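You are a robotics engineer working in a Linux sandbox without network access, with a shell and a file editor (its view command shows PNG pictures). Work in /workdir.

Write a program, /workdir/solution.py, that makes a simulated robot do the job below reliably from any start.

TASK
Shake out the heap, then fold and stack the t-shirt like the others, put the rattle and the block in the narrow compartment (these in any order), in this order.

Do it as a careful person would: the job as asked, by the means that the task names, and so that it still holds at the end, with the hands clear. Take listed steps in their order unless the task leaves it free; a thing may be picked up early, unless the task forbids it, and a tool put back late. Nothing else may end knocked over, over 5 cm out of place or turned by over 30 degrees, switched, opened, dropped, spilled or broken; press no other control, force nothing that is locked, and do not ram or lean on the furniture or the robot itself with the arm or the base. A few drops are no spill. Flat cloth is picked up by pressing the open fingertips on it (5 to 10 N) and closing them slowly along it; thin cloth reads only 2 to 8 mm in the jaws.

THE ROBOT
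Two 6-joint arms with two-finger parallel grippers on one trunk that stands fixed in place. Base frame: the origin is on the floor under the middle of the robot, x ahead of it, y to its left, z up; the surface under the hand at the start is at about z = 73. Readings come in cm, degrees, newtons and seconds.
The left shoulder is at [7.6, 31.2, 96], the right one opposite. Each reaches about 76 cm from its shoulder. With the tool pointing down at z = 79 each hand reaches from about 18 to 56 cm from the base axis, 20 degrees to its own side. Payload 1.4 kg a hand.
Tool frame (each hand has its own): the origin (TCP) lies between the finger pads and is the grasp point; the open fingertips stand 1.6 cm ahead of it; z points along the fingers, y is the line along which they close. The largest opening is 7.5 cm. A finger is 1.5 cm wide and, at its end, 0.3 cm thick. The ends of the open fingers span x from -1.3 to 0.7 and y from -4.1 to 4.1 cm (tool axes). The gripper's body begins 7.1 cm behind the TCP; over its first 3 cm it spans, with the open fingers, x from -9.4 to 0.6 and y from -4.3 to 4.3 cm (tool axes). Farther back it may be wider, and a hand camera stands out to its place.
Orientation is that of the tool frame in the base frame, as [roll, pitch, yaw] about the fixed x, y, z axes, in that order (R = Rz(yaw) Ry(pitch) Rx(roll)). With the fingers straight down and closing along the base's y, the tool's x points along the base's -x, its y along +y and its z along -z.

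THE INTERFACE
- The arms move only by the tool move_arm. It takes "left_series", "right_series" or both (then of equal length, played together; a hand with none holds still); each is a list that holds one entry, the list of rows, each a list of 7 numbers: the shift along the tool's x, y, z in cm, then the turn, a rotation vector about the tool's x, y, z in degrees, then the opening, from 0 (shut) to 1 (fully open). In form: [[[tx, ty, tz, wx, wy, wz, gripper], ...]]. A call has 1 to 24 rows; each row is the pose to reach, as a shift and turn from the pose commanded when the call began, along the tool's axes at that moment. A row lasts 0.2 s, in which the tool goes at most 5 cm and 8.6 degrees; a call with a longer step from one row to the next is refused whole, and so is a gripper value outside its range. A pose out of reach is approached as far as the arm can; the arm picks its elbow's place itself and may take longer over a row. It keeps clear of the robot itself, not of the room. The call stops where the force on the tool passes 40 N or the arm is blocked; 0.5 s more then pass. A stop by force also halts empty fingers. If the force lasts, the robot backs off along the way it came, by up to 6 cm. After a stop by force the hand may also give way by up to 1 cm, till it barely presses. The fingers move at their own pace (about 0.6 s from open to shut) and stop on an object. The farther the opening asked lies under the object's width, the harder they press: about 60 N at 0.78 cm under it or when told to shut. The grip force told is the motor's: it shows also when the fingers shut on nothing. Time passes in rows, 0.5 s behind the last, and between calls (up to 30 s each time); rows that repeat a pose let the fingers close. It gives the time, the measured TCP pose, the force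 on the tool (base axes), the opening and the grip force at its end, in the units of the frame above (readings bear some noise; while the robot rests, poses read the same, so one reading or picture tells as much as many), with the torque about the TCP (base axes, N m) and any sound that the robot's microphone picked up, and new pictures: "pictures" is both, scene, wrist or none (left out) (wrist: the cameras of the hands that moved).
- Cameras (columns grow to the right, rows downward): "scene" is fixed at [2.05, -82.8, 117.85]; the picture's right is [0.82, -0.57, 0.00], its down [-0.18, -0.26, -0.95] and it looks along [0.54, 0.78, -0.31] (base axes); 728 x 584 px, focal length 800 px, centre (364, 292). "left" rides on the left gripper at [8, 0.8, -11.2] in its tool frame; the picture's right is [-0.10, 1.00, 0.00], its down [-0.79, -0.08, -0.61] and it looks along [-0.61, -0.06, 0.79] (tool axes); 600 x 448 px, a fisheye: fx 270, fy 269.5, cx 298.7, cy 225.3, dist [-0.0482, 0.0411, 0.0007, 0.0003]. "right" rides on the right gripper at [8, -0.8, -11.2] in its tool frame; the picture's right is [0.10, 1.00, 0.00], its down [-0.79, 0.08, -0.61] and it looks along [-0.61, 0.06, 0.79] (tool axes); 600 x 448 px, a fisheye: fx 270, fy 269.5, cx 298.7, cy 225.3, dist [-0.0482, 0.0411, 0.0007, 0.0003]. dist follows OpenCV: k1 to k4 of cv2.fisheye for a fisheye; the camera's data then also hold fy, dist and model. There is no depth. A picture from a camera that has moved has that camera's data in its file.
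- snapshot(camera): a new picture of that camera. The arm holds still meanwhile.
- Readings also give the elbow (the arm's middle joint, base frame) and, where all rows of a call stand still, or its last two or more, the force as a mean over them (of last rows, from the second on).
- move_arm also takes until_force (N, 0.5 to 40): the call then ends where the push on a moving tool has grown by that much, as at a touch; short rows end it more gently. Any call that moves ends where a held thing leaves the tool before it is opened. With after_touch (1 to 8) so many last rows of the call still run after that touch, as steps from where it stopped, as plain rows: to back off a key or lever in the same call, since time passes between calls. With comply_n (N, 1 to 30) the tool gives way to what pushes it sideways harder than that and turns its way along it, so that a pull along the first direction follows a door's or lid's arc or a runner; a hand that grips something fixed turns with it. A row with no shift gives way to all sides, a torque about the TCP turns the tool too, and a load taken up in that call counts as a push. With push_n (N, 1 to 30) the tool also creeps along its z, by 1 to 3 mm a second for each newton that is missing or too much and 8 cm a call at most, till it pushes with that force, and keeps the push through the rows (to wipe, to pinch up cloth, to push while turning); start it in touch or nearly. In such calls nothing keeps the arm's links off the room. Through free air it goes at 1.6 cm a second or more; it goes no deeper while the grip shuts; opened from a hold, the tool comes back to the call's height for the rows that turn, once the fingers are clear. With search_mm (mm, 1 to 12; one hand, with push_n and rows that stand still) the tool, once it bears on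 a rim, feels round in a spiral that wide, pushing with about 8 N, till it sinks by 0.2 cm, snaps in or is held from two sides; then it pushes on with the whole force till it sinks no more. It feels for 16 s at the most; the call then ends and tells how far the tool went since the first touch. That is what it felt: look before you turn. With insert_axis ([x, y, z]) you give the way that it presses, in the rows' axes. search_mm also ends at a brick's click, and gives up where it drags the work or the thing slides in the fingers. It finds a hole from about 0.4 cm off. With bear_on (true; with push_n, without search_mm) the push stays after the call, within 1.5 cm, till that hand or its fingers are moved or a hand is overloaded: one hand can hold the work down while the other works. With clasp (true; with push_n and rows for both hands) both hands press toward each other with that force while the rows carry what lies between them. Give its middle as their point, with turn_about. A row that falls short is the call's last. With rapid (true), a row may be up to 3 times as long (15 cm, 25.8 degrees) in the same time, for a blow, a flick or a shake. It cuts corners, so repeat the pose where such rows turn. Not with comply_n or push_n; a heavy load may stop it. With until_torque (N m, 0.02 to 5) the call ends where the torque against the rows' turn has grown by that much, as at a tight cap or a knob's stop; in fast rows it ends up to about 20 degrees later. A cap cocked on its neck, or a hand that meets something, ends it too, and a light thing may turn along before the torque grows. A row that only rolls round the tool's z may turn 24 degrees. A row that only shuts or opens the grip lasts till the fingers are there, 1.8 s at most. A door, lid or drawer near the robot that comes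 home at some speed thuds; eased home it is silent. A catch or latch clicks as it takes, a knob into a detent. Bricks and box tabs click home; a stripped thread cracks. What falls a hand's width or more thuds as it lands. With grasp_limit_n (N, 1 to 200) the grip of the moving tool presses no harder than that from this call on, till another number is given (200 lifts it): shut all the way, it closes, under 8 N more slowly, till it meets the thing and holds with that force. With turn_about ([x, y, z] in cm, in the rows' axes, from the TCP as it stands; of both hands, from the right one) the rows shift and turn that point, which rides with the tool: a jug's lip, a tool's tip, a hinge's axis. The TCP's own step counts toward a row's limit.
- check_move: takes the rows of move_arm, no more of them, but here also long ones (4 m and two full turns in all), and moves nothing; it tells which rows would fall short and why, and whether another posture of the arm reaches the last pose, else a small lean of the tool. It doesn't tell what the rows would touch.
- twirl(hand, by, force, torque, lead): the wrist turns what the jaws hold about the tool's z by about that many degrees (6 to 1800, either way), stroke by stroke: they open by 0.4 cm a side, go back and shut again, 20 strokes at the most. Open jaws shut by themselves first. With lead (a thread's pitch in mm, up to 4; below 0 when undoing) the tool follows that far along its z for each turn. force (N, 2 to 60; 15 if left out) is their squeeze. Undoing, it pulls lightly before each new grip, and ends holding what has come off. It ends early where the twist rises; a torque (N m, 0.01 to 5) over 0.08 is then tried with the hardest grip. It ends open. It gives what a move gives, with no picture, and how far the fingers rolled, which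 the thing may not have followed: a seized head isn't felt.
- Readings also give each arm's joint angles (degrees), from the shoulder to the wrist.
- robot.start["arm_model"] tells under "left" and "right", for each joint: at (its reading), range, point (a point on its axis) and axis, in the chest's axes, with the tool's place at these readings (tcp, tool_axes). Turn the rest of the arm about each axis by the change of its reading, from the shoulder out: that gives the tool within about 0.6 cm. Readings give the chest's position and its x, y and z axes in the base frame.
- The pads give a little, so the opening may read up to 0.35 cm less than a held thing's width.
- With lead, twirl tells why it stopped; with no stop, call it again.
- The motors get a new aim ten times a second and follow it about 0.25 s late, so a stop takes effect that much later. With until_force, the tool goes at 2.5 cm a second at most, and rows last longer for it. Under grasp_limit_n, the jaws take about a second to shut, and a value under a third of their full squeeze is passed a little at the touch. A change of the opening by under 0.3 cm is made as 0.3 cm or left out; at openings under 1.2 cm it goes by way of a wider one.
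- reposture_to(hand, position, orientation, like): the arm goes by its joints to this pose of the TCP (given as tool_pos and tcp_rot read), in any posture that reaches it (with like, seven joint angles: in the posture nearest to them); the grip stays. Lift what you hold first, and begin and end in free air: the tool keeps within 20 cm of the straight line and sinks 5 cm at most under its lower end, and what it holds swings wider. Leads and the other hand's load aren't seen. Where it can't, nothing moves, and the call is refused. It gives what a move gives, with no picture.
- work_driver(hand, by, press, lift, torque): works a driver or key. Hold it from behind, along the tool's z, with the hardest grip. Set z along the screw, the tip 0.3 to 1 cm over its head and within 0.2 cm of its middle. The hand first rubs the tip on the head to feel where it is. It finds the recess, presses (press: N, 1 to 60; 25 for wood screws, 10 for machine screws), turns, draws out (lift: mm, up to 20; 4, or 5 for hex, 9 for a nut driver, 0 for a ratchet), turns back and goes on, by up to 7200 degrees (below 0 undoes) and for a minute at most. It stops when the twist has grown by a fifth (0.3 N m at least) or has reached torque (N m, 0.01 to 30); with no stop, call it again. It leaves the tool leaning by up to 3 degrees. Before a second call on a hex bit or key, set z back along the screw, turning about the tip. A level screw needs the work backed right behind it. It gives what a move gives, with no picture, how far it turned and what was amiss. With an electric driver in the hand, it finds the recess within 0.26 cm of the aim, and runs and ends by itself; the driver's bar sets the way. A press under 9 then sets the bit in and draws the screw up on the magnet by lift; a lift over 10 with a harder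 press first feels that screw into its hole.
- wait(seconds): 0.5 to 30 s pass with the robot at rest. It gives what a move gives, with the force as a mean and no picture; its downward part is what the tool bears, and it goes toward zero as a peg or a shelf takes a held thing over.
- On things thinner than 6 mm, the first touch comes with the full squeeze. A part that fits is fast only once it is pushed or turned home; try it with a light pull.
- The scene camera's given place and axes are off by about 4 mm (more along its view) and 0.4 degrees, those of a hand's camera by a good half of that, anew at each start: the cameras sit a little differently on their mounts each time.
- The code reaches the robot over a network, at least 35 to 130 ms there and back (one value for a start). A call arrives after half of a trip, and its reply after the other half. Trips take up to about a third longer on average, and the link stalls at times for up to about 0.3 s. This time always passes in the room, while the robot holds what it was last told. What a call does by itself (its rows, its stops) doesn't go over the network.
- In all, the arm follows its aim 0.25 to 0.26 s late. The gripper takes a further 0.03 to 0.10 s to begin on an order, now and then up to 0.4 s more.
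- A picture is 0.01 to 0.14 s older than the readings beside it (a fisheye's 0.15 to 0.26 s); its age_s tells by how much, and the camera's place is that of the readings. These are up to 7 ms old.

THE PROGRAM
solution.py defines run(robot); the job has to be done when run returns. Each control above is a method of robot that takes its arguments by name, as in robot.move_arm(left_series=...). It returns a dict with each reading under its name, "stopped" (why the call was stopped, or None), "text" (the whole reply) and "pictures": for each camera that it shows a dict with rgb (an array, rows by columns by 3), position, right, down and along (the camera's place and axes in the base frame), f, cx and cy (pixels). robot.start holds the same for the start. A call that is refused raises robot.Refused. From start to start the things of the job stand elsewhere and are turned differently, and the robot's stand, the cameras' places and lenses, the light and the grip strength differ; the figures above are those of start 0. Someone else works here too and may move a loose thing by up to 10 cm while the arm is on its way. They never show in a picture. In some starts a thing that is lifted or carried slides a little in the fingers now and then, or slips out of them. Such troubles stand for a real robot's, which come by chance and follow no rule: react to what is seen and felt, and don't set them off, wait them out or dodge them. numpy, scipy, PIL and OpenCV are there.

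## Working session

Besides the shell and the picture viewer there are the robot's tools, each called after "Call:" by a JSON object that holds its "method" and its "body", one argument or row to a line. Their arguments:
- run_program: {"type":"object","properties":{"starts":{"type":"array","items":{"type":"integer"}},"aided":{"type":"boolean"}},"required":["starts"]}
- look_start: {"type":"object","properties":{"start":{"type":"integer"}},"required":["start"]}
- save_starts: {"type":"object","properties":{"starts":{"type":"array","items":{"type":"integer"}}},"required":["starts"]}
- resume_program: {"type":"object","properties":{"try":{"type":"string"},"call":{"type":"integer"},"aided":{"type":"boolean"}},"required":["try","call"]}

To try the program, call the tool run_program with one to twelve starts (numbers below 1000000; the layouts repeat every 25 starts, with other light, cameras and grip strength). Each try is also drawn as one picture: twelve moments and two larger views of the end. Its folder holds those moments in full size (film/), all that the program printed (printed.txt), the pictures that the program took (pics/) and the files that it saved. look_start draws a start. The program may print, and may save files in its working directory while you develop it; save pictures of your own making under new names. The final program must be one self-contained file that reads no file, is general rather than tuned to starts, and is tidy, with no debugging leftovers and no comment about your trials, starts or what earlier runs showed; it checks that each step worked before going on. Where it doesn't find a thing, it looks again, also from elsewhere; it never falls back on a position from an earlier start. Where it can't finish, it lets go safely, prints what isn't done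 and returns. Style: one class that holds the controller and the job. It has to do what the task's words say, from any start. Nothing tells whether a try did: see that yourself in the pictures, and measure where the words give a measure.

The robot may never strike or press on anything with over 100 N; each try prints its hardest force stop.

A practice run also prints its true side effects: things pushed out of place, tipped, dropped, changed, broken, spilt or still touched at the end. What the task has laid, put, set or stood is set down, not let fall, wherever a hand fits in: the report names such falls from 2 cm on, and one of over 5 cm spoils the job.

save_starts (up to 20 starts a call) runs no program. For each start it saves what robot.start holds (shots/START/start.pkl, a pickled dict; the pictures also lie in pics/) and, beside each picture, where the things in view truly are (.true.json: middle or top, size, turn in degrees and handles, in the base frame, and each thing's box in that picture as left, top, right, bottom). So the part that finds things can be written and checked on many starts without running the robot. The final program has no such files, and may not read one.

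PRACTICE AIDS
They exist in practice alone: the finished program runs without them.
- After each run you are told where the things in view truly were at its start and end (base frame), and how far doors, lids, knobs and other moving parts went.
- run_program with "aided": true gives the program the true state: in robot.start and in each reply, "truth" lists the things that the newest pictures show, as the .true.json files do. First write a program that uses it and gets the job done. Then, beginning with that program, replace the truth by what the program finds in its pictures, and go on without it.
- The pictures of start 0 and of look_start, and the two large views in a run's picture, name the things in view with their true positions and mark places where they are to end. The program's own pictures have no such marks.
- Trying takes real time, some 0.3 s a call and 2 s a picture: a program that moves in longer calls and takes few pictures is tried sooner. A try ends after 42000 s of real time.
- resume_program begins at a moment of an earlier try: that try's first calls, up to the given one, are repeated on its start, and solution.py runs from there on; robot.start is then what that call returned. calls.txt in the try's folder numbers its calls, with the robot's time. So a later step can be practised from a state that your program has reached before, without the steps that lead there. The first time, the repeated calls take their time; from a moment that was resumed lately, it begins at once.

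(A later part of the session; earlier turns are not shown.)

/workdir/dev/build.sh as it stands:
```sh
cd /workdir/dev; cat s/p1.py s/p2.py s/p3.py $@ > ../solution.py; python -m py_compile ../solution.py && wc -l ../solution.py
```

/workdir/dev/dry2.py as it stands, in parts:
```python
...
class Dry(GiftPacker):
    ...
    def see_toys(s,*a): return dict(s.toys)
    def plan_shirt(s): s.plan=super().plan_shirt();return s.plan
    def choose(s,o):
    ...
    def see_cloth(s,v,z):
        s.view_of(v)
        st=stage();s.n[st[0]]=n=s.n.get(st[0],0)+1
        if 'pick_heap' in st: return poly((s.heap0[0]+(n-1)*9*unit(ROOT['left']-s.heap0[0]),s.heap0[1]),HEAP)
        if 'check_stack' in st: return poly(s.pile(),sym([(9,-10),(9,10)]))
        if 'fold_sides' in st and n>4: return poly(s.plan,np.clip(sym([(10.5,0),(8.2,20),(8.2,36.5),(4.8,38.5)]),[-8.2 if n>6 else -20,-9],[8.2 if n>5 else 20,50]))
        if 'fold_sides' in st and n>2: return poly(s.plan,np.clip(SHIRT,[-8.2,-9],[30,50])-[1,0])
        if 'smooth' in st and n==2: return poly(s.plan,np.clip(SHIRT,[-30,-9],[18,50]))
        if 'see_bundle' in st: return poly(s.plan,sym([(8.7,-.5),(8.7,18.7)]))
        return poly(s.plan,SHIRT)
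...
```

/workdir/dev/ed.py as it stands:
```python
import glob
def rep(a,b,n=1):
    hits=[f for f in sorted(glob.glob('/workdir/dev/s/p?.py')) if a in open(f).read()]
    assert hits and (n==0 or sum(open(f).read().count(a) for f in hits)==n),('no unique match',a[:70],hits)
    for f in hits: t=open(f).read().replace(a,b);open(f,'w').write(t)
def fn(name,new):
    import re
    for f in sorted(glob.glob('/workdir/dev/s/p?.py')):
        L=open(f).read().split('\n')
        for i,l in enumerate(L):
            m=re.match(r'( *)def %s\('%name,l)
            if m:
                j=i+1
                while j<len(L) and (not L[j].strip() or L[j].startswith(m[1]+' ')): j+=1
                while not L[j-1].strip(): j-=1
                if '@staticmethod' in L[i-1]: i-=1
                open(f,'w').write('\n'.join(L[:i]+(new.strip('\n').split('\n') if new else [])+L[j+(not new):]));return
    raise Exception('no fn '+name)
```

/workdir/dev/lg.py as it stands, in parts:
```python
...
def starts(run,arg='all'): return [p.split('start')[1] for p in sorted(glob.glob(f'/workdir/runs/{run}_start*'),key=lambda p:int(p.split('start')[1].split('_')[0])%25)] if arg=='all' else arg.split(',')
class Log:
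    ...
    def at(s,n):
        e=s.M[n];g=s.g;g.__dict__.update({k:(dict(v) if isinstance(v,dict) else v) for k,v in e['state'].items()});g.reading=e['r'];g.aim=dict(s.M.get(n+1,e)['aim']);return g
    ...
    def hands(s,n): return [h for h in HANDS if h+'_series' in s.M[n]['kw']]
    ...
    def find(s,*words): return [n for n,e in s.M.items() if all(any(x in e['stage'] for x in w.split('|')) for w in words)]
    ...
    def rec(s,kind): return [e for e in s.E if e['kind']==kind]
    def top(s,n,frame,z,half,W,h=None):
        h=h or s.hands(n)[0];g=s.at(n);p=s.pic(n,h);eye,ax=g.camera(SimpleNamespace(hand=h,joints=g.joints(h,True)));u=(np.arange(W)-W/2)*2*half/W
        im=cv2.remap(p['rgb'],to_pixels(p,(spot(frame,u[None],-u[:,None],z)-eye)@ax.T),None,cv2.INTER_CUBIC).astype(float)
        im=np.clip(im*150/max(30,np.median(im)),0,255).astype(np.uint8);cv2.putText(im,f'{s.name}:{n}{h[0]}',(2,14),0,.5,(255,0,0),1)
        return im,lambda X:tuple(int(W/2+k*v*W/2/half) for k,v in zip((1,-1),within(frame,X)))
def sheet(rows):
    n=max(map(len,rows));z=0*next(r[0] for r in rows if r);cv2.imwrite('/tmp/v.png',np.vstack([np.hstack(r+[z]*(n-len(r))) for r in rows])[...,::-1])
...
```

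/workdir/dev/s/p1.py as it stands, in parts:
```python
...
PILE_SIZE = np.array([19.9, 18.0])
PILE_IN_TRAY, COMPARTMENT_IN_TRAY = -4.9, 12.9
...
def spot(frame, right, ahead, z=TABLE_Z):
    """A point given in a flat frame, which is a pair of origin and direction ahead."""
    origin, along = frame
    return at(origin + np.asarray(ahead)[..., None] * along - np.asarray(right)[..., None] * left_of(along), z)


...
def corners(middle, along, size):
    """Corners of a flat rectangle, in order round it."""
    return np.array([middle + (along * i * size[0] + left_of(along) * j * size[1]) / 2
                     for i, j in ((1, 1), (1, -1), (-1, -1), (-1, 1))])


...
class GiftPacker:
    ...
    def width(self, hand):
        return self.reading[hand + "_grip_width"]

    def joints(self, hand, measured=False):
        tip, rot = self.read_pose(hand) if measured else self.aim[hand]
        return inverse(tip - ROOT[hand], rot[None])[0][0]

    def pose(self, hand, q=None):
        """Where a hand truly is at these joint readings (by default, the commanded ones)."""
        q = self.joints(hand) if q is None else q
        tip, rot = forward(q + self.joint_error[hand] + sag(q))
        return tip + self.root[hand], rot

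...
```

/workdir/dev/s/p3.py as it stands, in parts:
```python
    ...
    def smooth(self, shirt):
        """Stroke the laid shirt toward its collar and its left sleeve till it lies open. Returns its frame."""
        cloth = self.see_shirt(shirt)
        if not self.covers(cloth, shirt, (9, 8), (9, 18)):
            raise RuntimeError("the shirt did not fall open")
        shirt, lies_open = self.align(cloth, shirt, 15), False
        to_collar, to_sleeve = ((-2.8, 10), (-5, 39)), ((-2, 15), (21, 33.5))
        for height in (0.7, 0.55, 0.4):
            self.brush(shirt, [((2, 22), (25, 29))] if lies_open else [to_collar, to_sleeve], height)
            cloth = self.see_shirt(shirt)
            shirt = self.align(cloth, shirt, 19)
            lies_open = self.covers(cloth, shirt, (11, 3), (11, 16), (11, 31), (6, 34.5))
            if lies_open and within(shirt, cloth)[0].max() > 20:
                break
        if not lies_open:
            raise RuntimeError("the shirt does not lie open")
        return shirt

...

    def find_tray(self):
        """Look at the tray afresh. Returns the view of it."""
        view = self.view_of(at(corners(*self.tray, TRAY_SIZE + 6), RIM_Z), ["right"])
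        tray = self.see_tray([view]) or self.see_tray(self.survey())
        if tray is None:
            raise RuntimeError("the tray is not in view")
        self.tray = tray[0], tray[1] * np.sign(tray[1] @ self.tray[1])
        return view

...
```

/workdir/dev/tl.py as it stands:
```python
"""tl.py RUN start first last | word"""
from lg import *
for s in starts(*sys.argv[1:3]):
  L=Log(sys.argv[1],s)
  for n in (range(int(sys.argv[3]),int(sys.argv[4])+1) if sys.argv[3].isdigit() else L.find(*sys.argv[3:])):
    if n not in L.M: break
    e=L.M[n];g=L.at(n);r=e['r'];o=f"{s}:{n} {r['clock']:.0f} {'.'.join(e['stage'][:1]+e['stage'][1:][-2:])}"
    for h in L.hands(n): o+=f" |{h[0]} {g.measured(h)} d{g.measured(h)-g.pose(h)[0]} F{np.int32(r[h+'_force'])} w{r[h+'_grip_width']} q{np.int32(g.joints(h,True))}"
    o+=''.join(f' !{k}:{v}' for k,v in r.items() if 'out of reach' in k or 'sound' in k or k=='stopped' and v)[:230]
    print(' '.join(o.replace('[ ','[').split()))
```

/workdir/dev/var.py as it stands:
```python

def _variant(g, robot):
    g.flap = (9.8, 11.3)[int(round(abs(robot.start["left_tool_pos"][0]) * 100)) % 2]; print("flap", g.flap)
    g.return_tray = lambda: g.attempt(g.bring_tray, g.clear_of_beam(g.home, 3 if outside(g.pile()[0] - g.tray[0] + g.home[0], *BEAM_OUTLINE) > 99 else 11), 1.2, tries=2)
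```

```bash
cd /workdir/dev; python dry2.py "[21]" v brush | awk '{print NR, $0}' | awk '$NF<3.3' | cut -c1-200 | tail -n +2| head -12
```

```text
63 brush [54. 12. 71.] [-12.  52. 100.  -9. -33. -38.] [37. 18. 72.] [59. 58. 82. -0. -3. 18.] 3.1
72 brush [54. 12. 71.] [-12.  52. 100.  -9. -33. -38.] [27. 30. 78.] [71. 60. 68.  4. -0. -0.] 1.8
73 brush [54. 12. 71.] [-12.  52. 100.  -9. -33. -38.] [27. 31. 78.] [69. 58. 75. -7.  5.  4.] 3.2
```

```bash
cd /workdir/dev; python - <<'E'
from ed import *
rep("((2, 22), (25, 29))","((3, 21), (23, 29))")
E
bash build.sh wrap.py var.py
```

```text
1541 ../solution.py
```

Call:
{"method": "run_program", "body": {
  "starts": [51,59,44,33,70,28,26,13,35,32,36,41],
  "aided": true
}}

```text
start 51: the program ran to its end; ended at 453 s after 258 calls; force stops 0; side effects: none; picture: runs/023_start51/film.png
truly, at the start (base frame, cm): green baby t-shirt middle [53.4, -0.4, 75.3], its own corners (two of the hem, then the upper outer ends) [[45.0, -3.9, 73.2], [52.9, -8.5, 74.5], [60.4, -8.2, 74.1], [48.2, 9.0, 73.1]], the middle of its top edge [64.5, -1.9, 74.5], 24% lying open; rattle middle [51.9, 24.1, 74.6], turned 118.0 degrees; narrow compartment top [67.8, -37.7, 73.6], turned -106.0 degrees; block middle [43.0, 34.8, 74.9], turned -144.0 degrees; folded baby t-shirt middle [50.7, -33.2, 76.6], turned -105.0 degrees; folded baby t-shirt middle [51.0, -32.8, 74.6], turned -108.0 degrees
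truly, at the end (base frame, cm): green baby t-shirt middle [68.1, -23.8, 75.2], its own corners (two of the hem, then the upper outer ends) [[61.2, -26.9, 74.9], [64.0, -23.2, 75.6], [64.1, -22.5, 73.9], [54.7, -16.6, 73.6]], the middle of its top edge [71.5, -11.1, 73.3], 34% lying open; rattle middle [66.6, -42.5, 75.2], turned 74.0 degrees; narrow compartment top [67.8, -37.7, 73.6], turned -106.0 degrees; block middle [69.6, -32.4, 76.8], turned 59.0 degrees; folded baby t-shirt middle [50.7, -33.2, 76.6], turned -105.0 degrees; folded baby t-shirt middle [51.0, -32.8, 74.6], turned -108.0 degrees; wooden gift tray middle [55.4, -34.1, 74.3], turned -106.0 degrees
truly, parts that move: light switch rocker turns from -7 (shut) to 7 (open) degrees: -7 at the start, -7 to -7 on the way, -7 at the end
flap 9.8
spread: the cloth could not be pinched
spread: the cloth could not be pinched
spread: the cloth could not be pinched
spread: the cloth could not be pinched
Not done: folding and stacking the shirt neatly (the cloth could not be pinched).
pack_toys: the block could not be picked up
pack_toys: the block could not be picked up

start 59: the program ran to its end; ended at 377 s after 206 calls; force stops 0; side effects: baby tee on the floor; gift tray was pushed out of place; picture: runs/023_start59/film.png
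truly, at the start (base frame, cm): green baby t-shirt middle [49.6, -5.7, 75.3], its own corners (two of the hem, then the upper outer ends) [[43.4, 1.0, 73.2], [41.9, -8.0, 74.5], [44.8, -14.9, 74.1], [56.6, 2.4, 73.1]], the middle of its top edge [52.1, -16.7, 74.5], 24% lying open; rattle middle [67.6, 14.9, 74.6], turned -97.0 degrees; narrow compartment top [30.0, -47.1, 73.6], turned -138.0 degrees; block middle [51.2, 21.8, 74.9], turned 148.0 degrees; folded baby t-shirt middle [18.0, -34.1, 76.6], turned -137.0 degrees; folded baby t-shirt middle [18.7, -34.1, 74.6], turned -140.0 degrees; wooden gift tray middle [21.5, -37.5, 74.3], turned -138.0 degrees
truly, at the end (base frame, cm): rattle middle [37.6, -47.4, 75.2], turned -138.0 degrees; narrow compartment top [40.3, -44.7, 73.6], turned -138.0 degrees; block middle [45.0, -40.6, 75.5], turned 72.0 degrees; folded baby t-shirt middle [28.1, -31.8, 76.6], turned -137.0 degrees; folded baby t-shirt middle [28.9, -31.8, 74.6], turned -139.0 degrees; wooden gift tray middle [31.7, -35.1, 74.3], turned -138.0 degrees
truly, parts that move: light switch rocker turns from -7 (shut) to 7 (open) degrees: -7 at the start, -7 to -7 on the way, -7 at the end
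flap 9.8
spread: the shirt is not in view
spread: the shirt is not in view
spread: the shirt is not in view
spread: the shirt is not in view
Not done: folding and stacking the shirt neatly (the shirt is not in view).

start 44: the program ran to its end; ended at 500 s after 258 calls; force stops 0; side effects: none; picture: runs/023_start44/film.png
truly, at the start (base frame, cm): green baby t-shirt middle [36.6, -39.6, 75.3], its own corners (two of the hem, then the upper outer ends) [[29.1, -34.4, 73.2], [29.5, -43.5, 74.5], [33.9, -49.6, 74.1], [41.6, -30.1, 73.1]], the middle of its top edge [41.4, -49.7, 74.5], 24% lying open; rattle middle [66.1, -15.3, 74.6], turned -34.0 degrees; narrow compartment top [21.3, -74.3, 73.6], turned -120.0 degrees; block middle [41.0, -12.0, 74.9], turned -97.0 degrees; folded baby t-shirt middle [5.8, -65.7, 76.6], turned -119.0 degrees; folded baby t-shirt middle [6.7, -65.2, 74.6], turned -122.0 degrees; wooden gift tray middle [10.2, -67.8, 74.3], turned -120.0 degrees
truly, at the end (base frame, cm): green baby t-shirt middle [4.7, -66.2, 78.9], its own corners (two of the hem, then the upper outer ends) [[19.1, -65.0, 76.2], [10.3, -73.0, 78.3], [7.6, -66.4, 78.1], [3.3, -58.5, 79.2]], the middle of its top edge [13.1, -68.3, 78.2], 32% lying open; rattle middle [19.5, -78.1, 75.2], turned -120.0 degrees; narrow compartment top [21.5, -74.5, 73.6], turned -121.0 degrees; block middle [24.5, -68.3, 75.5], turned -120.0 degrees; folded baby t-shirt middle [6.1, -65.8, 76.6], turned -119.0 degrees
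truly, parts that move: light switch rocker turns from -7 (shut) to 7 (open) degrees: -7 at the start, -7 to -7 on the way, -7 at the end
flap 9.8
take_stock: an arm could not follow its way
fold: a move was stopped: stopped in row 3 (right hand): the held thing left the tool; the commanded pose is now the measured one

start 33: the program ran to its end; ended at 434 s after 220 calls; force stops 0; side effects: none; picture: runs/023_start33/film.png
truly, at the start (base frame, cm): green baby t-shirt middle [33.4, -42.1, 75.3], its own corners (two of the hem, then the upper outer ends) [[24.5, -40.2, 73.2], [28.5, -48.4, 74.5], [34.8, -52.4, 74.1], [34.4, -31.4, 73.1]], the middle of its top edge [41.8, -49.6, 74.5], 24% lying open; rattle middle [57.6, -0.3, 74.6], turned 117.0 degrees; narrow compartment top [23.4, -70.6, 73.6], turned -144.0 degrees; block middle [55.5, -15.6, 74.9], turned 109.0 degrees; folded baby t-shirt middle [12.6, -56.5, 76.6], turned -143.0 degrees; folded baby t-shirt middle [13.3, -56.6, 74.6], turned -145.0 degrees; wooden gift tray middle [15.8, -60.2, 74.3], turned -144.0 degrees
truly, at the end (base frame, cm): green baby t-shirt middle [9.0, -58.9, 79.3], its own corners (two of the hem, then the upper outer ends) [[12.7, -63.4, 79.9], [13.1, -64.6, 79.3], [8.3, -57.6, 78.3], [10.5, -55.2, 78.7]], the middle of its top edge [15.0, -66.3, 77.8], 26% lying open; rattle middle [18.7, -75.6, 75.2], turned -143.0 degrees; narrow compartment top [21.2, -73.4, 73.6], turned -143.0 degrees; block middle [26.4, -69.5, 75.5], turned 52.0 degrees; folded baby t-shirt middle [10.2, -59.5, 76.6], turned -142.0 degrees; folded baby t-shirt middle [10.8, -59.5, 74.6], turned -144.0 degrees; wooden gift tray middle [13.4, -63.1, 74.3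], turned -143.0 degrees
truly, parts that move: light switch rocker turns from -7 (shut) to 7 (open) degrees: -7 at the start, -7 to -7 on the way, -7 at the end
flap 9.8

start 70: the program ran to its end; ended at 484 s after 239 calls; force stops 0; side effects: gift tray was pushed out of place; picture: runs/023_start70/film.png
truly, at the start (base frame, cm): green baby t-shirt middle [42.9, -33.2, 75.3], its own corners (two of the hem, then the upper outer ends) [[35.5, -27.9, 73.2], [35.9, -37.1, 74.5], [40.1, -43.2, 74.1], [48.1, -23.8, 73.1]], the middle of its top edge [47.6, -43.4, 74.5], 24% lying open; rattle middle [58.5, -16.2, 74.6], turned -109.0 degrees; narrow compartment top [22.1, -68.9, 73.6], turned -159.0 degrees; block middle [53.3, 7.6, 74.9], turned 27.0 degrees; folded baby t-shirt middle [15.4, -52.5, 76.6], turned -158.0 degrees; folded baby t-shirt middle [15.8, -52.5, 74.6], turned -160.0 degrees; wooden gift tray middle [17.5, -56.9, 74.3], turned -159.0 degrees
truly, at the end (base frame, cm): green baby t-shirt middle [10.8, -56.9, 79.1], its own corners (two of the hem, then the upper outer ends) [[13.1, -65.0, 79.0], [10.4, -65.7, 79.4], [11.4, -56.4, 79.6], [10.9, -53.2, 78.5]], the middle of its top edge [14.9, -65.6, 78.8], 26% lying open; rattle middle [14.8, -74.8, 75.2], turned -159.0 degrees; narrow compartment top [19.2, -73.7, 73.6], turned -158.0 degrees; block middle [23.5, -70.3, 75.5], turned -55.0 degrees; folded baby t-shirt middle [12.1, -57.4, 76.6], turned -157.0 degrees
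truly, parts that move: light switch rocker turns from -7 (shut) to 7 (open) degrees: -7 at the start, -7 to -7 on the way, -7 at the end
flap 9.8

start 28: the program ran to its end; ended at 415 s after 210 calls; force stops 0; side effects: none; picture: runs/023_start28/film.png
truly, at the start (base frame, cm): green baby t-shirt middle [30.7, -10.5, 75.3], its own corners (two of the hem, then the upper outer ends) [[21.6, -10.7, 73.2], [27.3, -17.8, 74.5], [34.4, -20.2, 74.1], [29.3, 0.1, 73.1]], the middle of its top edge [40.6, -15.9, 74.5], 24% lying open; rattle middle [40.9, 24.5, 74.6], turned 109.0 degrees; narrow compartment top [55.1, -43.7, 73.6], turned -85.0 degrees; block middle [29.3, 21.2, 74.9], turned 170.0 degrees; folded baby t-shirt middle [37.4, -45.6, 76.6], turned -84.0 degrees; folded baby t-shirt middle [37.9, -44.8, 74.6], turned -86.0 degrees; wooden gift tray middle [42.2, -44.8, 74.3], turned -85.0 degrees
truly, at the end (base frame, cm): green baby t-shirt middle [36.7, -44.9, 79.4], its own corners (two of the hem, then the upper outer ends) [[46.3, -43.1, 78.7], [45.2, -48.6, 79.0], [40.2, -43.5, 79.6], [34.9, -38.3, 78.9]], the middle of its top edge [44.1, -41.1, 80.0], 25% lying open; rattle middle [54.3, -47.4, 75.2], turned -86.0 degrees; narrow compartment top [55.1, -43.3, 73.6], turned -86.0 degrees; block middle [53.6, -37.1, 75.5], turned 94.0 degrees; folded baby t-shirt middle [37.4, -44.8, 76.6], turned -85.0 degrees; folded baby t-shirt middle [38.0, -44.2, 74.6], turned -88.0 degrees; wooden gift tray middle [42.3, -44.1, 74.3], turned -86.0 degrees
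truly, parts that move: light switch rocker turns from -7 (shut) to 7 (open) degrees: -7 at the start, -7 to -7 on the way, -7 at the end
flap 9.8

start 26: the program ran to its end; ended at 569 s after 293 calls; force stops 0; side effects: none; picture: runs/023_start26/film.png
truly, at the start (base frame, cm): green baby t-shirt middle [53.4, -0.4, 75.3], its own corners (two of the hem, then the upper outer ends) [[45.0, -3.9, 73.2], [52.9, -8.5, 74.5], [60.4, -8.2, 74.1], [48.2, 9.0, 73.1]], the middle of its top edge [64.5, -1.9, 74.5], 24% lying open; rattle middle [51.9, 24.1, 74.6], turned 118.0 degrees; narrow compartment top [67.8, -37.7, 73.6], turned -106.0 degrees; block middle [43.0, 34.8, 74.9], turned -144.0 degrees; folded baby t-shirt middle [50.7, -33.2, 76.6], turned -105.0 degrees; folded baby t-shirt middle [51.0, -32.8, 74.6], turned -108.0 degrees
truly, at the end (base frame, cm): green baby t-shirt middle [54.9, 15.3, 73.7], its own corners (two of the hem, then the upper outer ends) [[68.5, 21.0, 73.2], [60.8, -6.0, 73.8], [35.8, 7.8, 73.8], [55.4, 34.2, 73.2]], the middle of its top edge [43.5, 21.5, 74.6], 68% lying open; rattle middle [66.7, -41.8, 75.2], turned 74.0 degrees; narrow compartment top [67.8, -37.7, 73.6], turned -106.0 degrees; block middle [69.9, -33.4, 75.5], turned 44.0 degrees; folded baby t-shirt middle [50.7, -33.2, 76.6], turned -105.0 degrees; folded baby t-shirt middle [51.0, -32.8, 74.6], turned -108.0 degrees; wooden gift tray middle [55.4, -34.1, 74.3], turned -106.0 degrees
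truly, parts that move: light switch rocker turns from -7 (shut) to 7 (open) degrees: -7 at the start, -7 to -7 on the way, -7 at the end
flap 9.8
spread: the shirt does not lie open
spread: the cloth could not be pinched
spread: the cloth could not be pinched
spread: the shirt does not lie open
Not done: folding and stacking the shirt neatly (the shirt does not lie open).
pack_toys: a move was stopped: stopped in row 4 (left hand): the held thing left the tool; the commanded pose is now the measured one

start 13: the program ran to its end; ended at 596 s after 280 calls; force stops 0; side effects: none; picture: runs/023_start13/film.png
truly, at the start (base frame, cm): green baby t-shirt middle [39.8, -33.7, 75.3], its own corners (two of the hem, then the upper outer ends) [[31.2, -31.1, 73.2], [34.4, -39.6, 74.6], [40.4, -44.1, 74.2], [41.7, -23.1, 73.1]], the middle of its top edge [47.5, -41.9, 74.5], 24% lying open; rattle middle [62.1, -0.6, 74.6], turned 71.0 degrees; narrow compartment top [36.0, -59.3, 73.6], turned -130.0 degrees; block middle [46.8, -15.6, 74.9], turned -51.0 degrees; folded baby t-shirt middle [22.3, -48.1, 76.6], turned -129.0 degrees; folded baby t-shirt middle [23.2, -47.9, 74.6], turned -132.0 degrees; wooden gift tray middle [26.2, -51.0, 74.3], turned -130.0 degrees
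truly, at the end (base frame, cm): green baby t-shirt middle [49.8, -12.5, 74.1], its own corners (two of the hem, then the upper outer ends) [[58.1, -32.4, 73.6], [54.9, -14.8, 73.1], [43.1, -3.7, 73.1], [62.4, -7.5, 73.1]], the middle of its top edge [45.6, 0.4, 74.0], 51% lying open; rattle middle [35.5, -63.5, 75.2], turned 49.0 degrees; narrow compartment top [38.5, -60.4, 73.6], turned -132.0 degrees; block middle [42.4, -55.3, 75.5], turned -131.0 degrees; folded baby t-shirt middle [25.0, -48.9, 76.6], turned -130.0 degrees; folded baby t-shirt middle [25.9, -48.8, 74.6], turned -133.0 degrees; wooden gift tray middle [28.9, -51.8, 74.3], turned -132.0 degrees
truly, parts that move: light switch rocker turns from -7 (shut) to 7 (open) degrees: -7 at the start, -7 to -7 on the way, -7 at the end
flap 11.3
spread: the shirt does not lie open
spread: the shirt does not lie open
spread: the shirt does not lie open
spread: the shirt did not fall open
Not done: folding and stacking the shirt neatly (the shirt did not fall open).

start 35: the program ran to its end; ended at 448 s after 220 calls; force stops 0; side effects: none; picture: runs/023_start35/film.png
truly, at the start (base frame, cm): green baby t-shirt middle [42.3, -37.8, 75.3], its own corners (two of the hem, then the upper outer ends) [[34.8, -32.6, 73.2], [35.3, -41.8, 74.5], [39.6, -47.9, 74.1], [47.4, -28.3, 73.1]], the middle of its top edge [47.1, -48.0, 74.5], 24% lying open; rattle middle [62.8, -11.0, 74.6], turned -171.0 degrees; narrow compartment top [31.7, -71.7, 73.6], turned -131.0 degrees; block middle [44.6, -7.8, 74.9], turned 160.0 degrees; folded baby t-shirt middle [18.0, -60.4, 76.6], turned -130.0 degrees; folded baby t-shirt middle [18.9, -60.3, 74.6], turned -132.0 degrees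; wooden gift tray middle [21.9, -63.3, 74.3], turned -131.0 degrees
truly, at the end (base frame, cm): green baby t-shirt middle [16.7, -60.0, 79.9], its own corners (two of the hem, then the upper outer ends) [[31.0, -61.6, 75.6], [26.0, -63.3, 80.3], [14.0, -58.1, 82.7], [20.7, -54.4, 78.7]], the middle of its top edge [17.7, -65.4, 81.2], 24% lying open; rattle middle [30.5, -73.1, 75.2], turned 50.0 degrees; narrow compartment top [32.4, -71.3, 73.6], turned -131.0 degrees; block middle [36.1, -65.1, 75.5], turned 49.0 degrees; folded baby t-shirt middle [18.7, -59.9, 76.6], turned -130.0 degrees; folded baby t-shirt middle [19.6, -59.8, 74.6], turned -132.0 degrees; wooden gift tray middle [22.7, -62.8, 74.3], turned -131.0 degrees
truly, parts that move: light switch rocker turns from -7 (shut) to 7 (open) degrees: -7 at the start, -7 to -7 on the way, -7 at the end
flap 11.3
Not done: folding and stacking the shirt neatly (the shirt's edges are off those of the pile).

start 32: the program ran to its end; ended at 421 s after 226 calls; force stops 0; side effects: none; picture: runs/023_start32/film.png
truly, at the start (base frame, cm): green baby t-shirt middle [41.3, -3.2, 75.3], its own corners (two of the hem, then the upper outer ends) [[32.3, -4.2, 73.2], [38.6, -10.8, 74.5], [45.9, -12.5, 74.1], [38.9, 7.3, 73.1]], the middle of its top edge [51.6, -7.6, 74.4], 24% lying open; rattle middle [31.7, 32.6, 74.6], turned 120.0 degrees; narrow compartment top [61.7, -35.4, 73.6], turned -92.0 degrees; block middle [43.2, 16.3, 74.9], turned -137.0 degrees; folded baby t-shirt middle [44.0, -35.3, 76.6], turned -91.0 degrees; folded baby t-shirt middle [44.6, -34.7, 74.6], turned -93.0 degrees; wooden gift tray middle [48.9, -35.0, 74.3], turned -92.0 degrees
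truly, at the end (base frame, cm): green baby t-shirt middle [44.5, -35.4, 78.9], its own corners (two of the hem, then the upper outer ends) [[56.0, -34.4, 78.7], [54.8, -39.2, 78.2], [44.0, -36.9, 78.4], [39.2, -27.0, 77.8]], the middle of its top edge [52.7, -34.8, 78.8], 30% lying open; rattle middle [60.5, -38.8, 75.2], turned -94.0 degrees; narrow compartment top [61.2, -34.9, 73.6], turned -94.0 degrees; block middle [60.9, -28.7, 75.5], turned -169.0 degrees; folded baby t-shirt middle [43.5, -34.2, 76.6], turned -92.0 degrees
truly, parts that move: light switch rocker turns from -7 (shut) to 7 (open) degrees: -7 at the start, -7 to -7 on the way, -7 at the end
flap 11.3
Not done: folding and stacking the shirt neatly (the shirt's edges are off those of the pile).

start 36: the program ran to its end; ended at 449 s after 239 calls; force stops 0; side effects: none; picture: runs/023_start36/film.png
truly, at the start (base frame, cm): green baby t-shirt middle [39.4, 13.1, 75.3], its own corners (two of the hem, then the upper outer ends) [[31.3, 9.0, 73.2], [39.6, 5.1, 74.5], [47.0, 6.0, 74.1], [33.4, 22.1, 73.1]], the middle of its top edge [50.6, 12.6, 74.5], 24% lying open; rattle middle [31.1, 39.5, 74.6], turned -40.0 degrees; narrow compartment top [58.3, -25.9, 73.6], turned -84.0 degrees; block middle [54.8, 29.7, 74.9], turned 136.0 degrees; folded baby t-shirt middle [40.6, -28.1, 76.6], turned -83.0 degrees; folded baby t-shirt middle [41.2, -27.2, 74.6], turned -86.0 degrees; wooden gift tray middle [45.4, -27.2, 74.3], turned -84.0 degrees
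truly, at the end (base frame, cm): green baby t-shirt middle [39.7, -27.7, 79.2], its own corners (two of the hem, then the upper outer ends) [[49.4, -19.8, 77.2], [50.6, -31.0, 79.6], [43.4, -27.0, 79.6], [33.8, -23.0, 78.8]], the middle of its top edge [47.0, -26.4, 79.5], 28% lying open; rattle middle [57.5, -29.5, 75.2], turned 95.0 degrees; narrow compartment top [58.3, -25.9, 73.6], turned -84.0 degrees; block middle [56.7, -19.6, 75.5], turned 110.0 degrees; folded baby t-shirt middle [40.7, -28.1, 76.6], turned -83.0 degrees
truly, parts that move: light switch rocker turns from -7 (shut) to 7 (open) degrees: -7 at the start, -7 to -7 on the way, -7 at the end
flap 9.8
make_room: a move was stopped: stopped in row 6 (left hand): the held thing left the tool; the commanded pose is now the measured one

start 41: the program ran to its end; ended at 403 s after 211 calls; force stops 0; side effects: none; picture: runs/023_start41/film.png
truly, at the start (base frame, cm): green baby t-shirt middle [44.7, -28.9, 75.3], its own corners (two of the hem, then the upper outer ends) [[36.1, -31.8, 73.2], [43.7, -36.9, 74.5], [51.2, -37.1, 74.1], [40.2, -19.2, 73.1]], the middle of its top edge [55.8, -31.1, 74.5], 24% lying open; rattle middle [40.7, -4.9, 74.6], turned -47.0 degrees; narrow compartment top [64.3, -59.4, 73.6], turned -83.0 degrees; block middle [51.2, 15.9, 74.9], turned -176.0 degrees; folded baby t-shirt middle [46.7, -61.9, 76.6], turned -82.0 degrees; folded baby t-shirt middle [47.2, -61.0, 74.6], turned -84.0 degrees
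truly, at the end (base frame, cm): green baby t-shirt middle [46.4, -61.0, 79.0], its own corners (two of the hem, then the upper outer ends) [[54.8, -60.9, 78.6], [54.4, -69.8, 78.6], [49.6, -56.8, 79.4], [45.7, -59.2, 78.1]], the middle of its top edge [55.3, -56.4, 80.1], 28% lying open; rattle middle [64.8, -61.6, 75.2], turned -81.0 degrees; narrow compartment top [64.5, -58.7, 73.6], turned -82.0 degrees; block middle [63.3, -52.1, 75.5], turned 158.0 degrees
truly, parts that move: light switch rocker turns from -7 (shut) to 7 (open) degrees: -7 at the start, -7 to -7 on the way, -7 at the end
flap 11.3
```

```bash
cd /workdir/dev; python tl.py 023 51,59,26,13 pick_heap "lower|jaws" | grep -v -E "release|shake_off" | sed -E 's/ q\[[^]]*\]//g; s/pick_heap\.//' | awk -F: '{c[$1]++; if (c[$1]<=9) print}' | cut -c1-170; python sv.py 023 51,59,26,13 0 6
```

```text
51:51 84 pinch.lower |l [45.1 8.6 72.7] d[1. -0.6 1.6] F[0 0 7] w4.16 |r [60.5 -6.9 73.7] d[1.8 0.8 3.2] F[0 0 6] w4.1
51:52 90 pinch.jaws |l [45.6 8.2 72.8] d[1.5 -0.9 1.7] F[0 0 5] w0.1 |r [60.8 -6.8 73.7] d[2.1 1. 3.2] F[0 0 5] w0.45
51:53 92 pinch.jaws |l [45.7 8.1 73.1] d[0. 0. 0.] F[0 0 0] w4.06 !left hand out of reach, approached as far as the arm can:row 1 (row 1: the arm can't take that pose fro
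51:55 95 pinch.lower |l [44.8 8.8 72.5] d[-0. 0. 1.5] F[0 2 17] w4.06
51:56 96 pinch.jaws |l [45.9 8.1 72.6] d[1.2 -0.7 1.5] F[1 0 13] w0.0
51:57 98 pinch.jaws |l [47.2 7.4 72.9] d[2.4 -1.3 1.8] F[2 1 12] w4.1
51:59 101 pinch.lower |l [45. 8.5 73. ] d[-0.4 0.1 2. ] F[-4 5 23] w4.16
51:60 102 pinch.jaws |l [43.2 9.3 72.4] d[-2.3 1. 1.4] F[-7 8 23] w0.0
51:70 119 pinch.lower |l [42.2 9.7 72.5] d[-0.2 0.5 1.3] F[0 4 17] w4.16 |r [59.1 -7.4 73.7] d[1.7 0.9 3.2] F[0 1 6] w4.16
59:33 60 pinch.lower |l [54.8 4.6 73.2] d[1.4 -0.9 2.6] F[1 0 9] w4.1 |r [44.9 -14.7 73.1] d[1.1 0.4 1.8] F[0 -1 12] w4.1
59:34 66 pinch.jaws |l [54.7 4.3 73.2] d[1.3 -1.2 2.5] F[0 -1 6] w0.15 |r [44.6 -14.5 73.1] d[0.7 0.6 1.8] F[-3 0 9] w0.22
59:35 67 pinch.jaws |l [55. 4.7 73.1] d[1.6 -0.8 2.5] F[-1 0 7] w4.14
59:37 70 pinch.lower |l [54.6 4.1 73.3] d[1.4 -0.6 2.7] F[0 1 10] w4.14
59:38 71 pinch.jaws |l [54.6 3.5 73.3] d[1.3 -1.2 2.7] F[-1 0 5] w0.18
26:61 102 pinch.lower |l [45.4 8.7 72.7] d[1. -0.5 1.6] F[2 0 6] w4.16 |r [60.3 -7.4 73.5] d[1.9 0.8 3. ] F[1 1 6] w4.12
26:62 103 pinch.jaws |l [45.4 8.5 72.8] d[1.1 -0.7 1.7] F[1 0 6] w0.15 |r [60.3 -7.4 73.5] d[1.9 0.8 3. ] F[-1 0 2] w0.25
26:63 105 pinch.jaws |l [45.5 8.4 73. ] d[0. 0. 0.] F[0 0 0] w4.14 !left hand out of reach, approached as far as the arm can:row 1 (row 1: the arm can't take that pose fr
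26:65 108 pinch.lower |l [45.3 8.7 72.6] d[0.3 -0.1 1.5] F[0 1 13] w4.14
26:66 109 pinch.jaws |l [45.8 8.2 72.5] d[0.8 -0.6 1.5] F[0 1 10] w0.23
13:50 96 pinch.lower |l [40.3 -22.7 73.7] d[1. -1.9 3.2] F[-1 0 5] w4.1 |r [40.6 -43.7 73.2] d[1.2 -0.3 1.7] F[0 0 11] w4.13
13:51 101 pinch.jaws |l [40.3 -22.8 73.8] d[1. -2. 3.3] F[0 0 4] w0.16 |r [41.3 -43.9 73.2] d[1.9 -0.6 1.7] F[0 0 8] w0.43
13:52 102 pinch.jaws |l [40.4 -23.1 73.7] d[1.1 -2.3 3.2] F[0 0 4] w4.13
13:54 105 pinch.lower |l [40.6 -23.3 73.9] d[1. -1.7 3.4] F[-2 1 6] w4.13
13:55 106 pinch.jaws |l [40.6 -23.2 73.8] d[1. -1.7 3.3] F[0 0 3] w0.2
```

View /tmp/v.png

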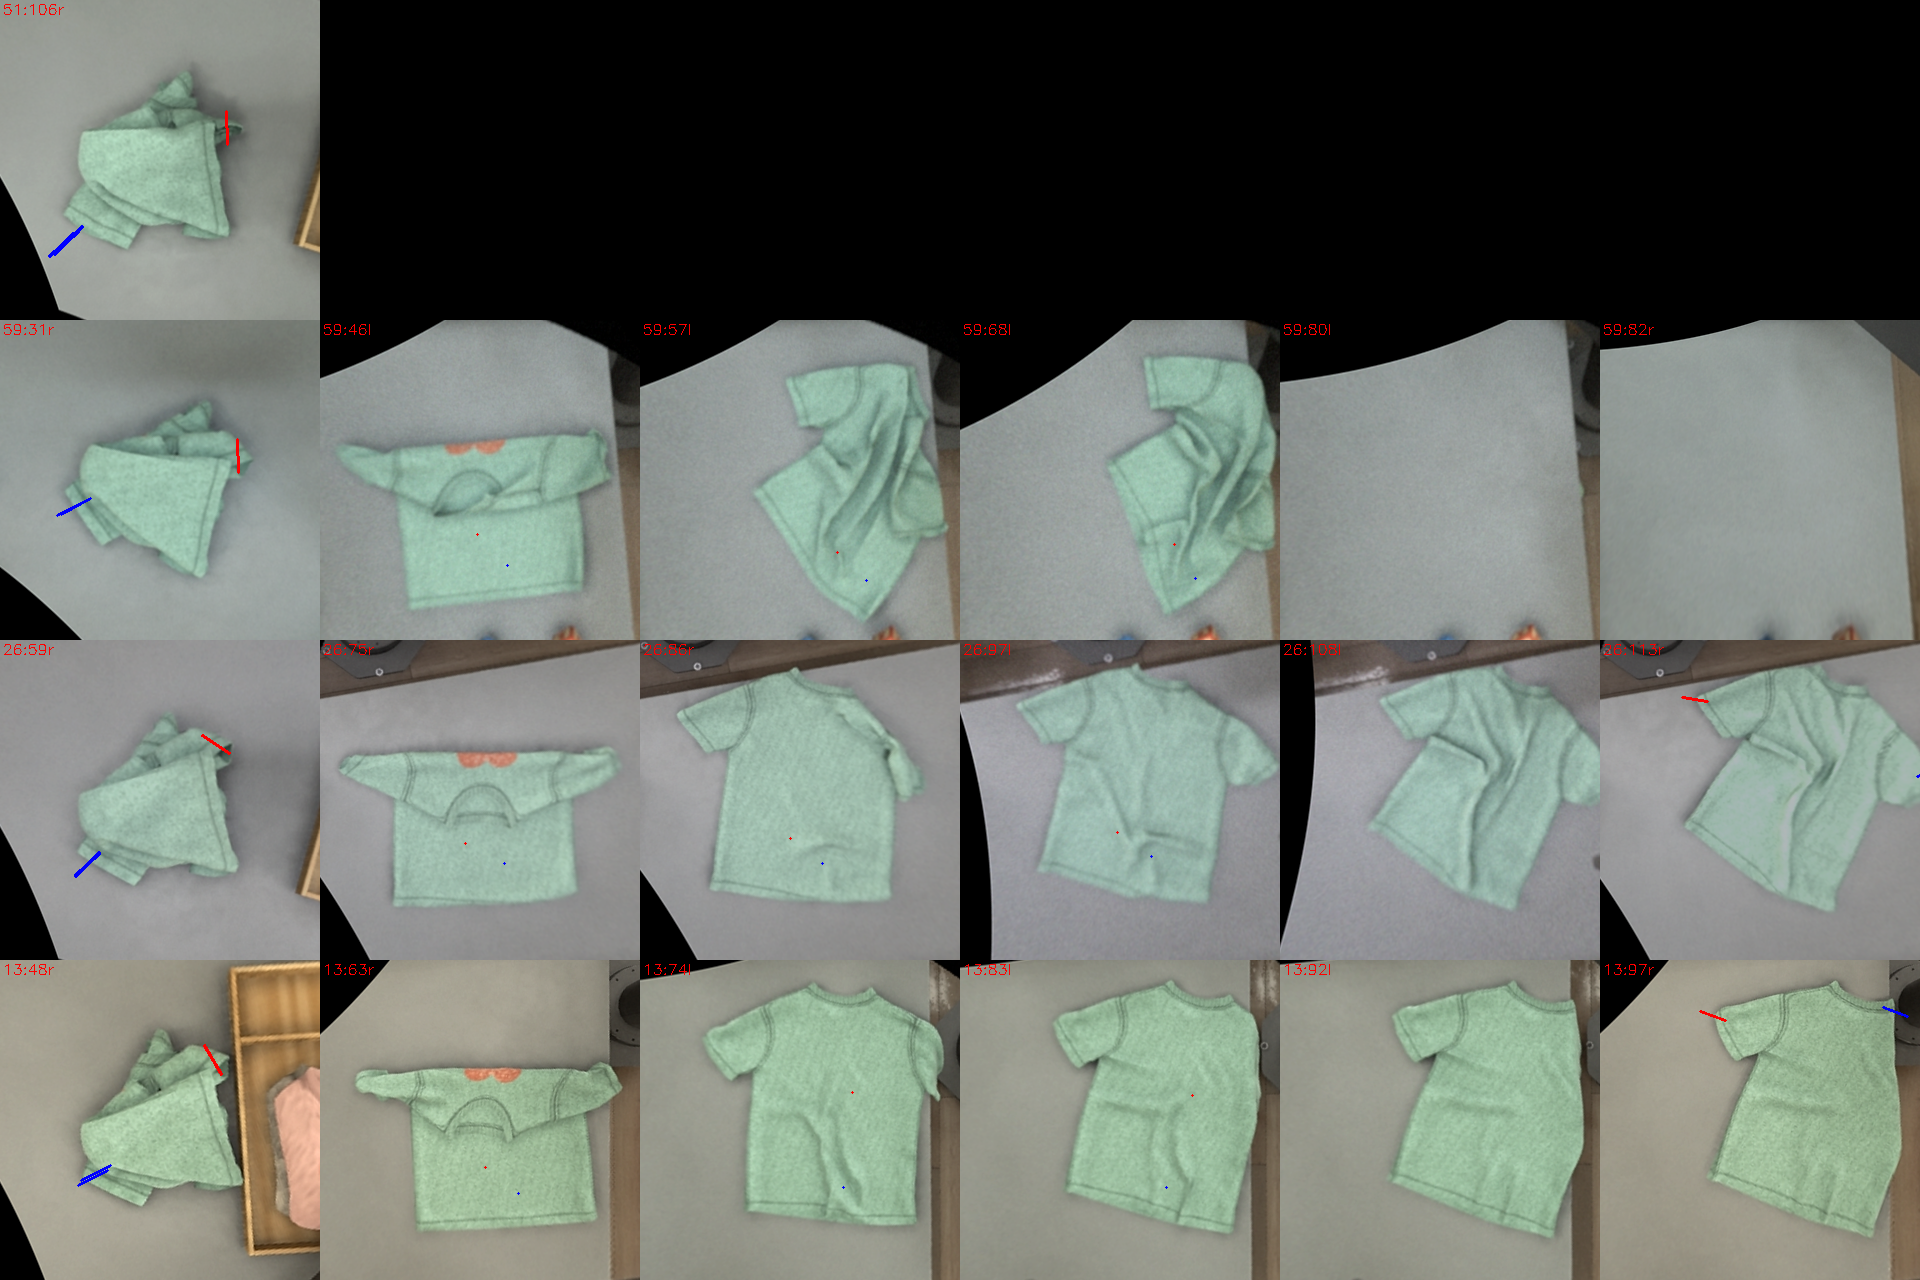

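```bash
cd /workdir/dev; cat > fv.py <<'E'
"""fv.py RUN starts: laid shirt, then the views of the fold stage, bundle and stack"""
from lg import *
rows=[];N=10;W=192
for s in starts(*sys.argv[1:3]):
    L=Log(sys.argv[1],s);sh=L.rec('plan_shirt')[0]['out'];row=[];st=L.find('stack');u=lambda a:[n for n in a if n+1 not in a]
    f=u(L.find('look','fold_sides'));f=f if len(f)<=7 else f[:6]+f[-1:]
    ns=L.find('look','smooth')[:1]+f+[0]*(7-len(f))+L.find('look','see_bundle')[:1]+[n for n in L.find('look','find_tray') if st and n>st[-1]][:1];al=L.find('look')+[9999]
    for n in ns:
        if not n: row.append(np.zeros((W,W,3),np.uint8));continue
        S=L.M[n]['stage'];fr,z,half=(spot(sh,0,19),sh[1]),73.7,25
        if 'see_bundle' in S: fr,z,half=(spot(sh,0,10),-sh[1]),74.5,16
        if 'find_tray' in S: t=L.M[n+1]['state']['tray'];fr,z,half=(spot(t,0,PILE_IN_TRAY),t[1]),78.8,16
        im,px=L.top(n,fr,z,half,W);m=min(k for k in al if k>n)
        if 'find_tray' in S: cv2.polylines(im,[np.array([px(p) for p in corners(*fr,PILE_SIZE)])],True,(255,255,0),1)
        for k in L.find('lower'):
            if n<k<m:
                g=L.at(k)
                for h in L.hands(k): p,R=g.pose(h,g.joints(h,True));y=R[:,1]*g.width(h)/2;cv2.line(im,px(p-y),px(p+y),(255,0,0) if h=='right' else (0,0,255),1)
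        row.append(im)
    rows.append(row)
sheet(rows)
E
python fv.py 023 44,33,70,28,36,35,32,41
```

```text
(no output)
```

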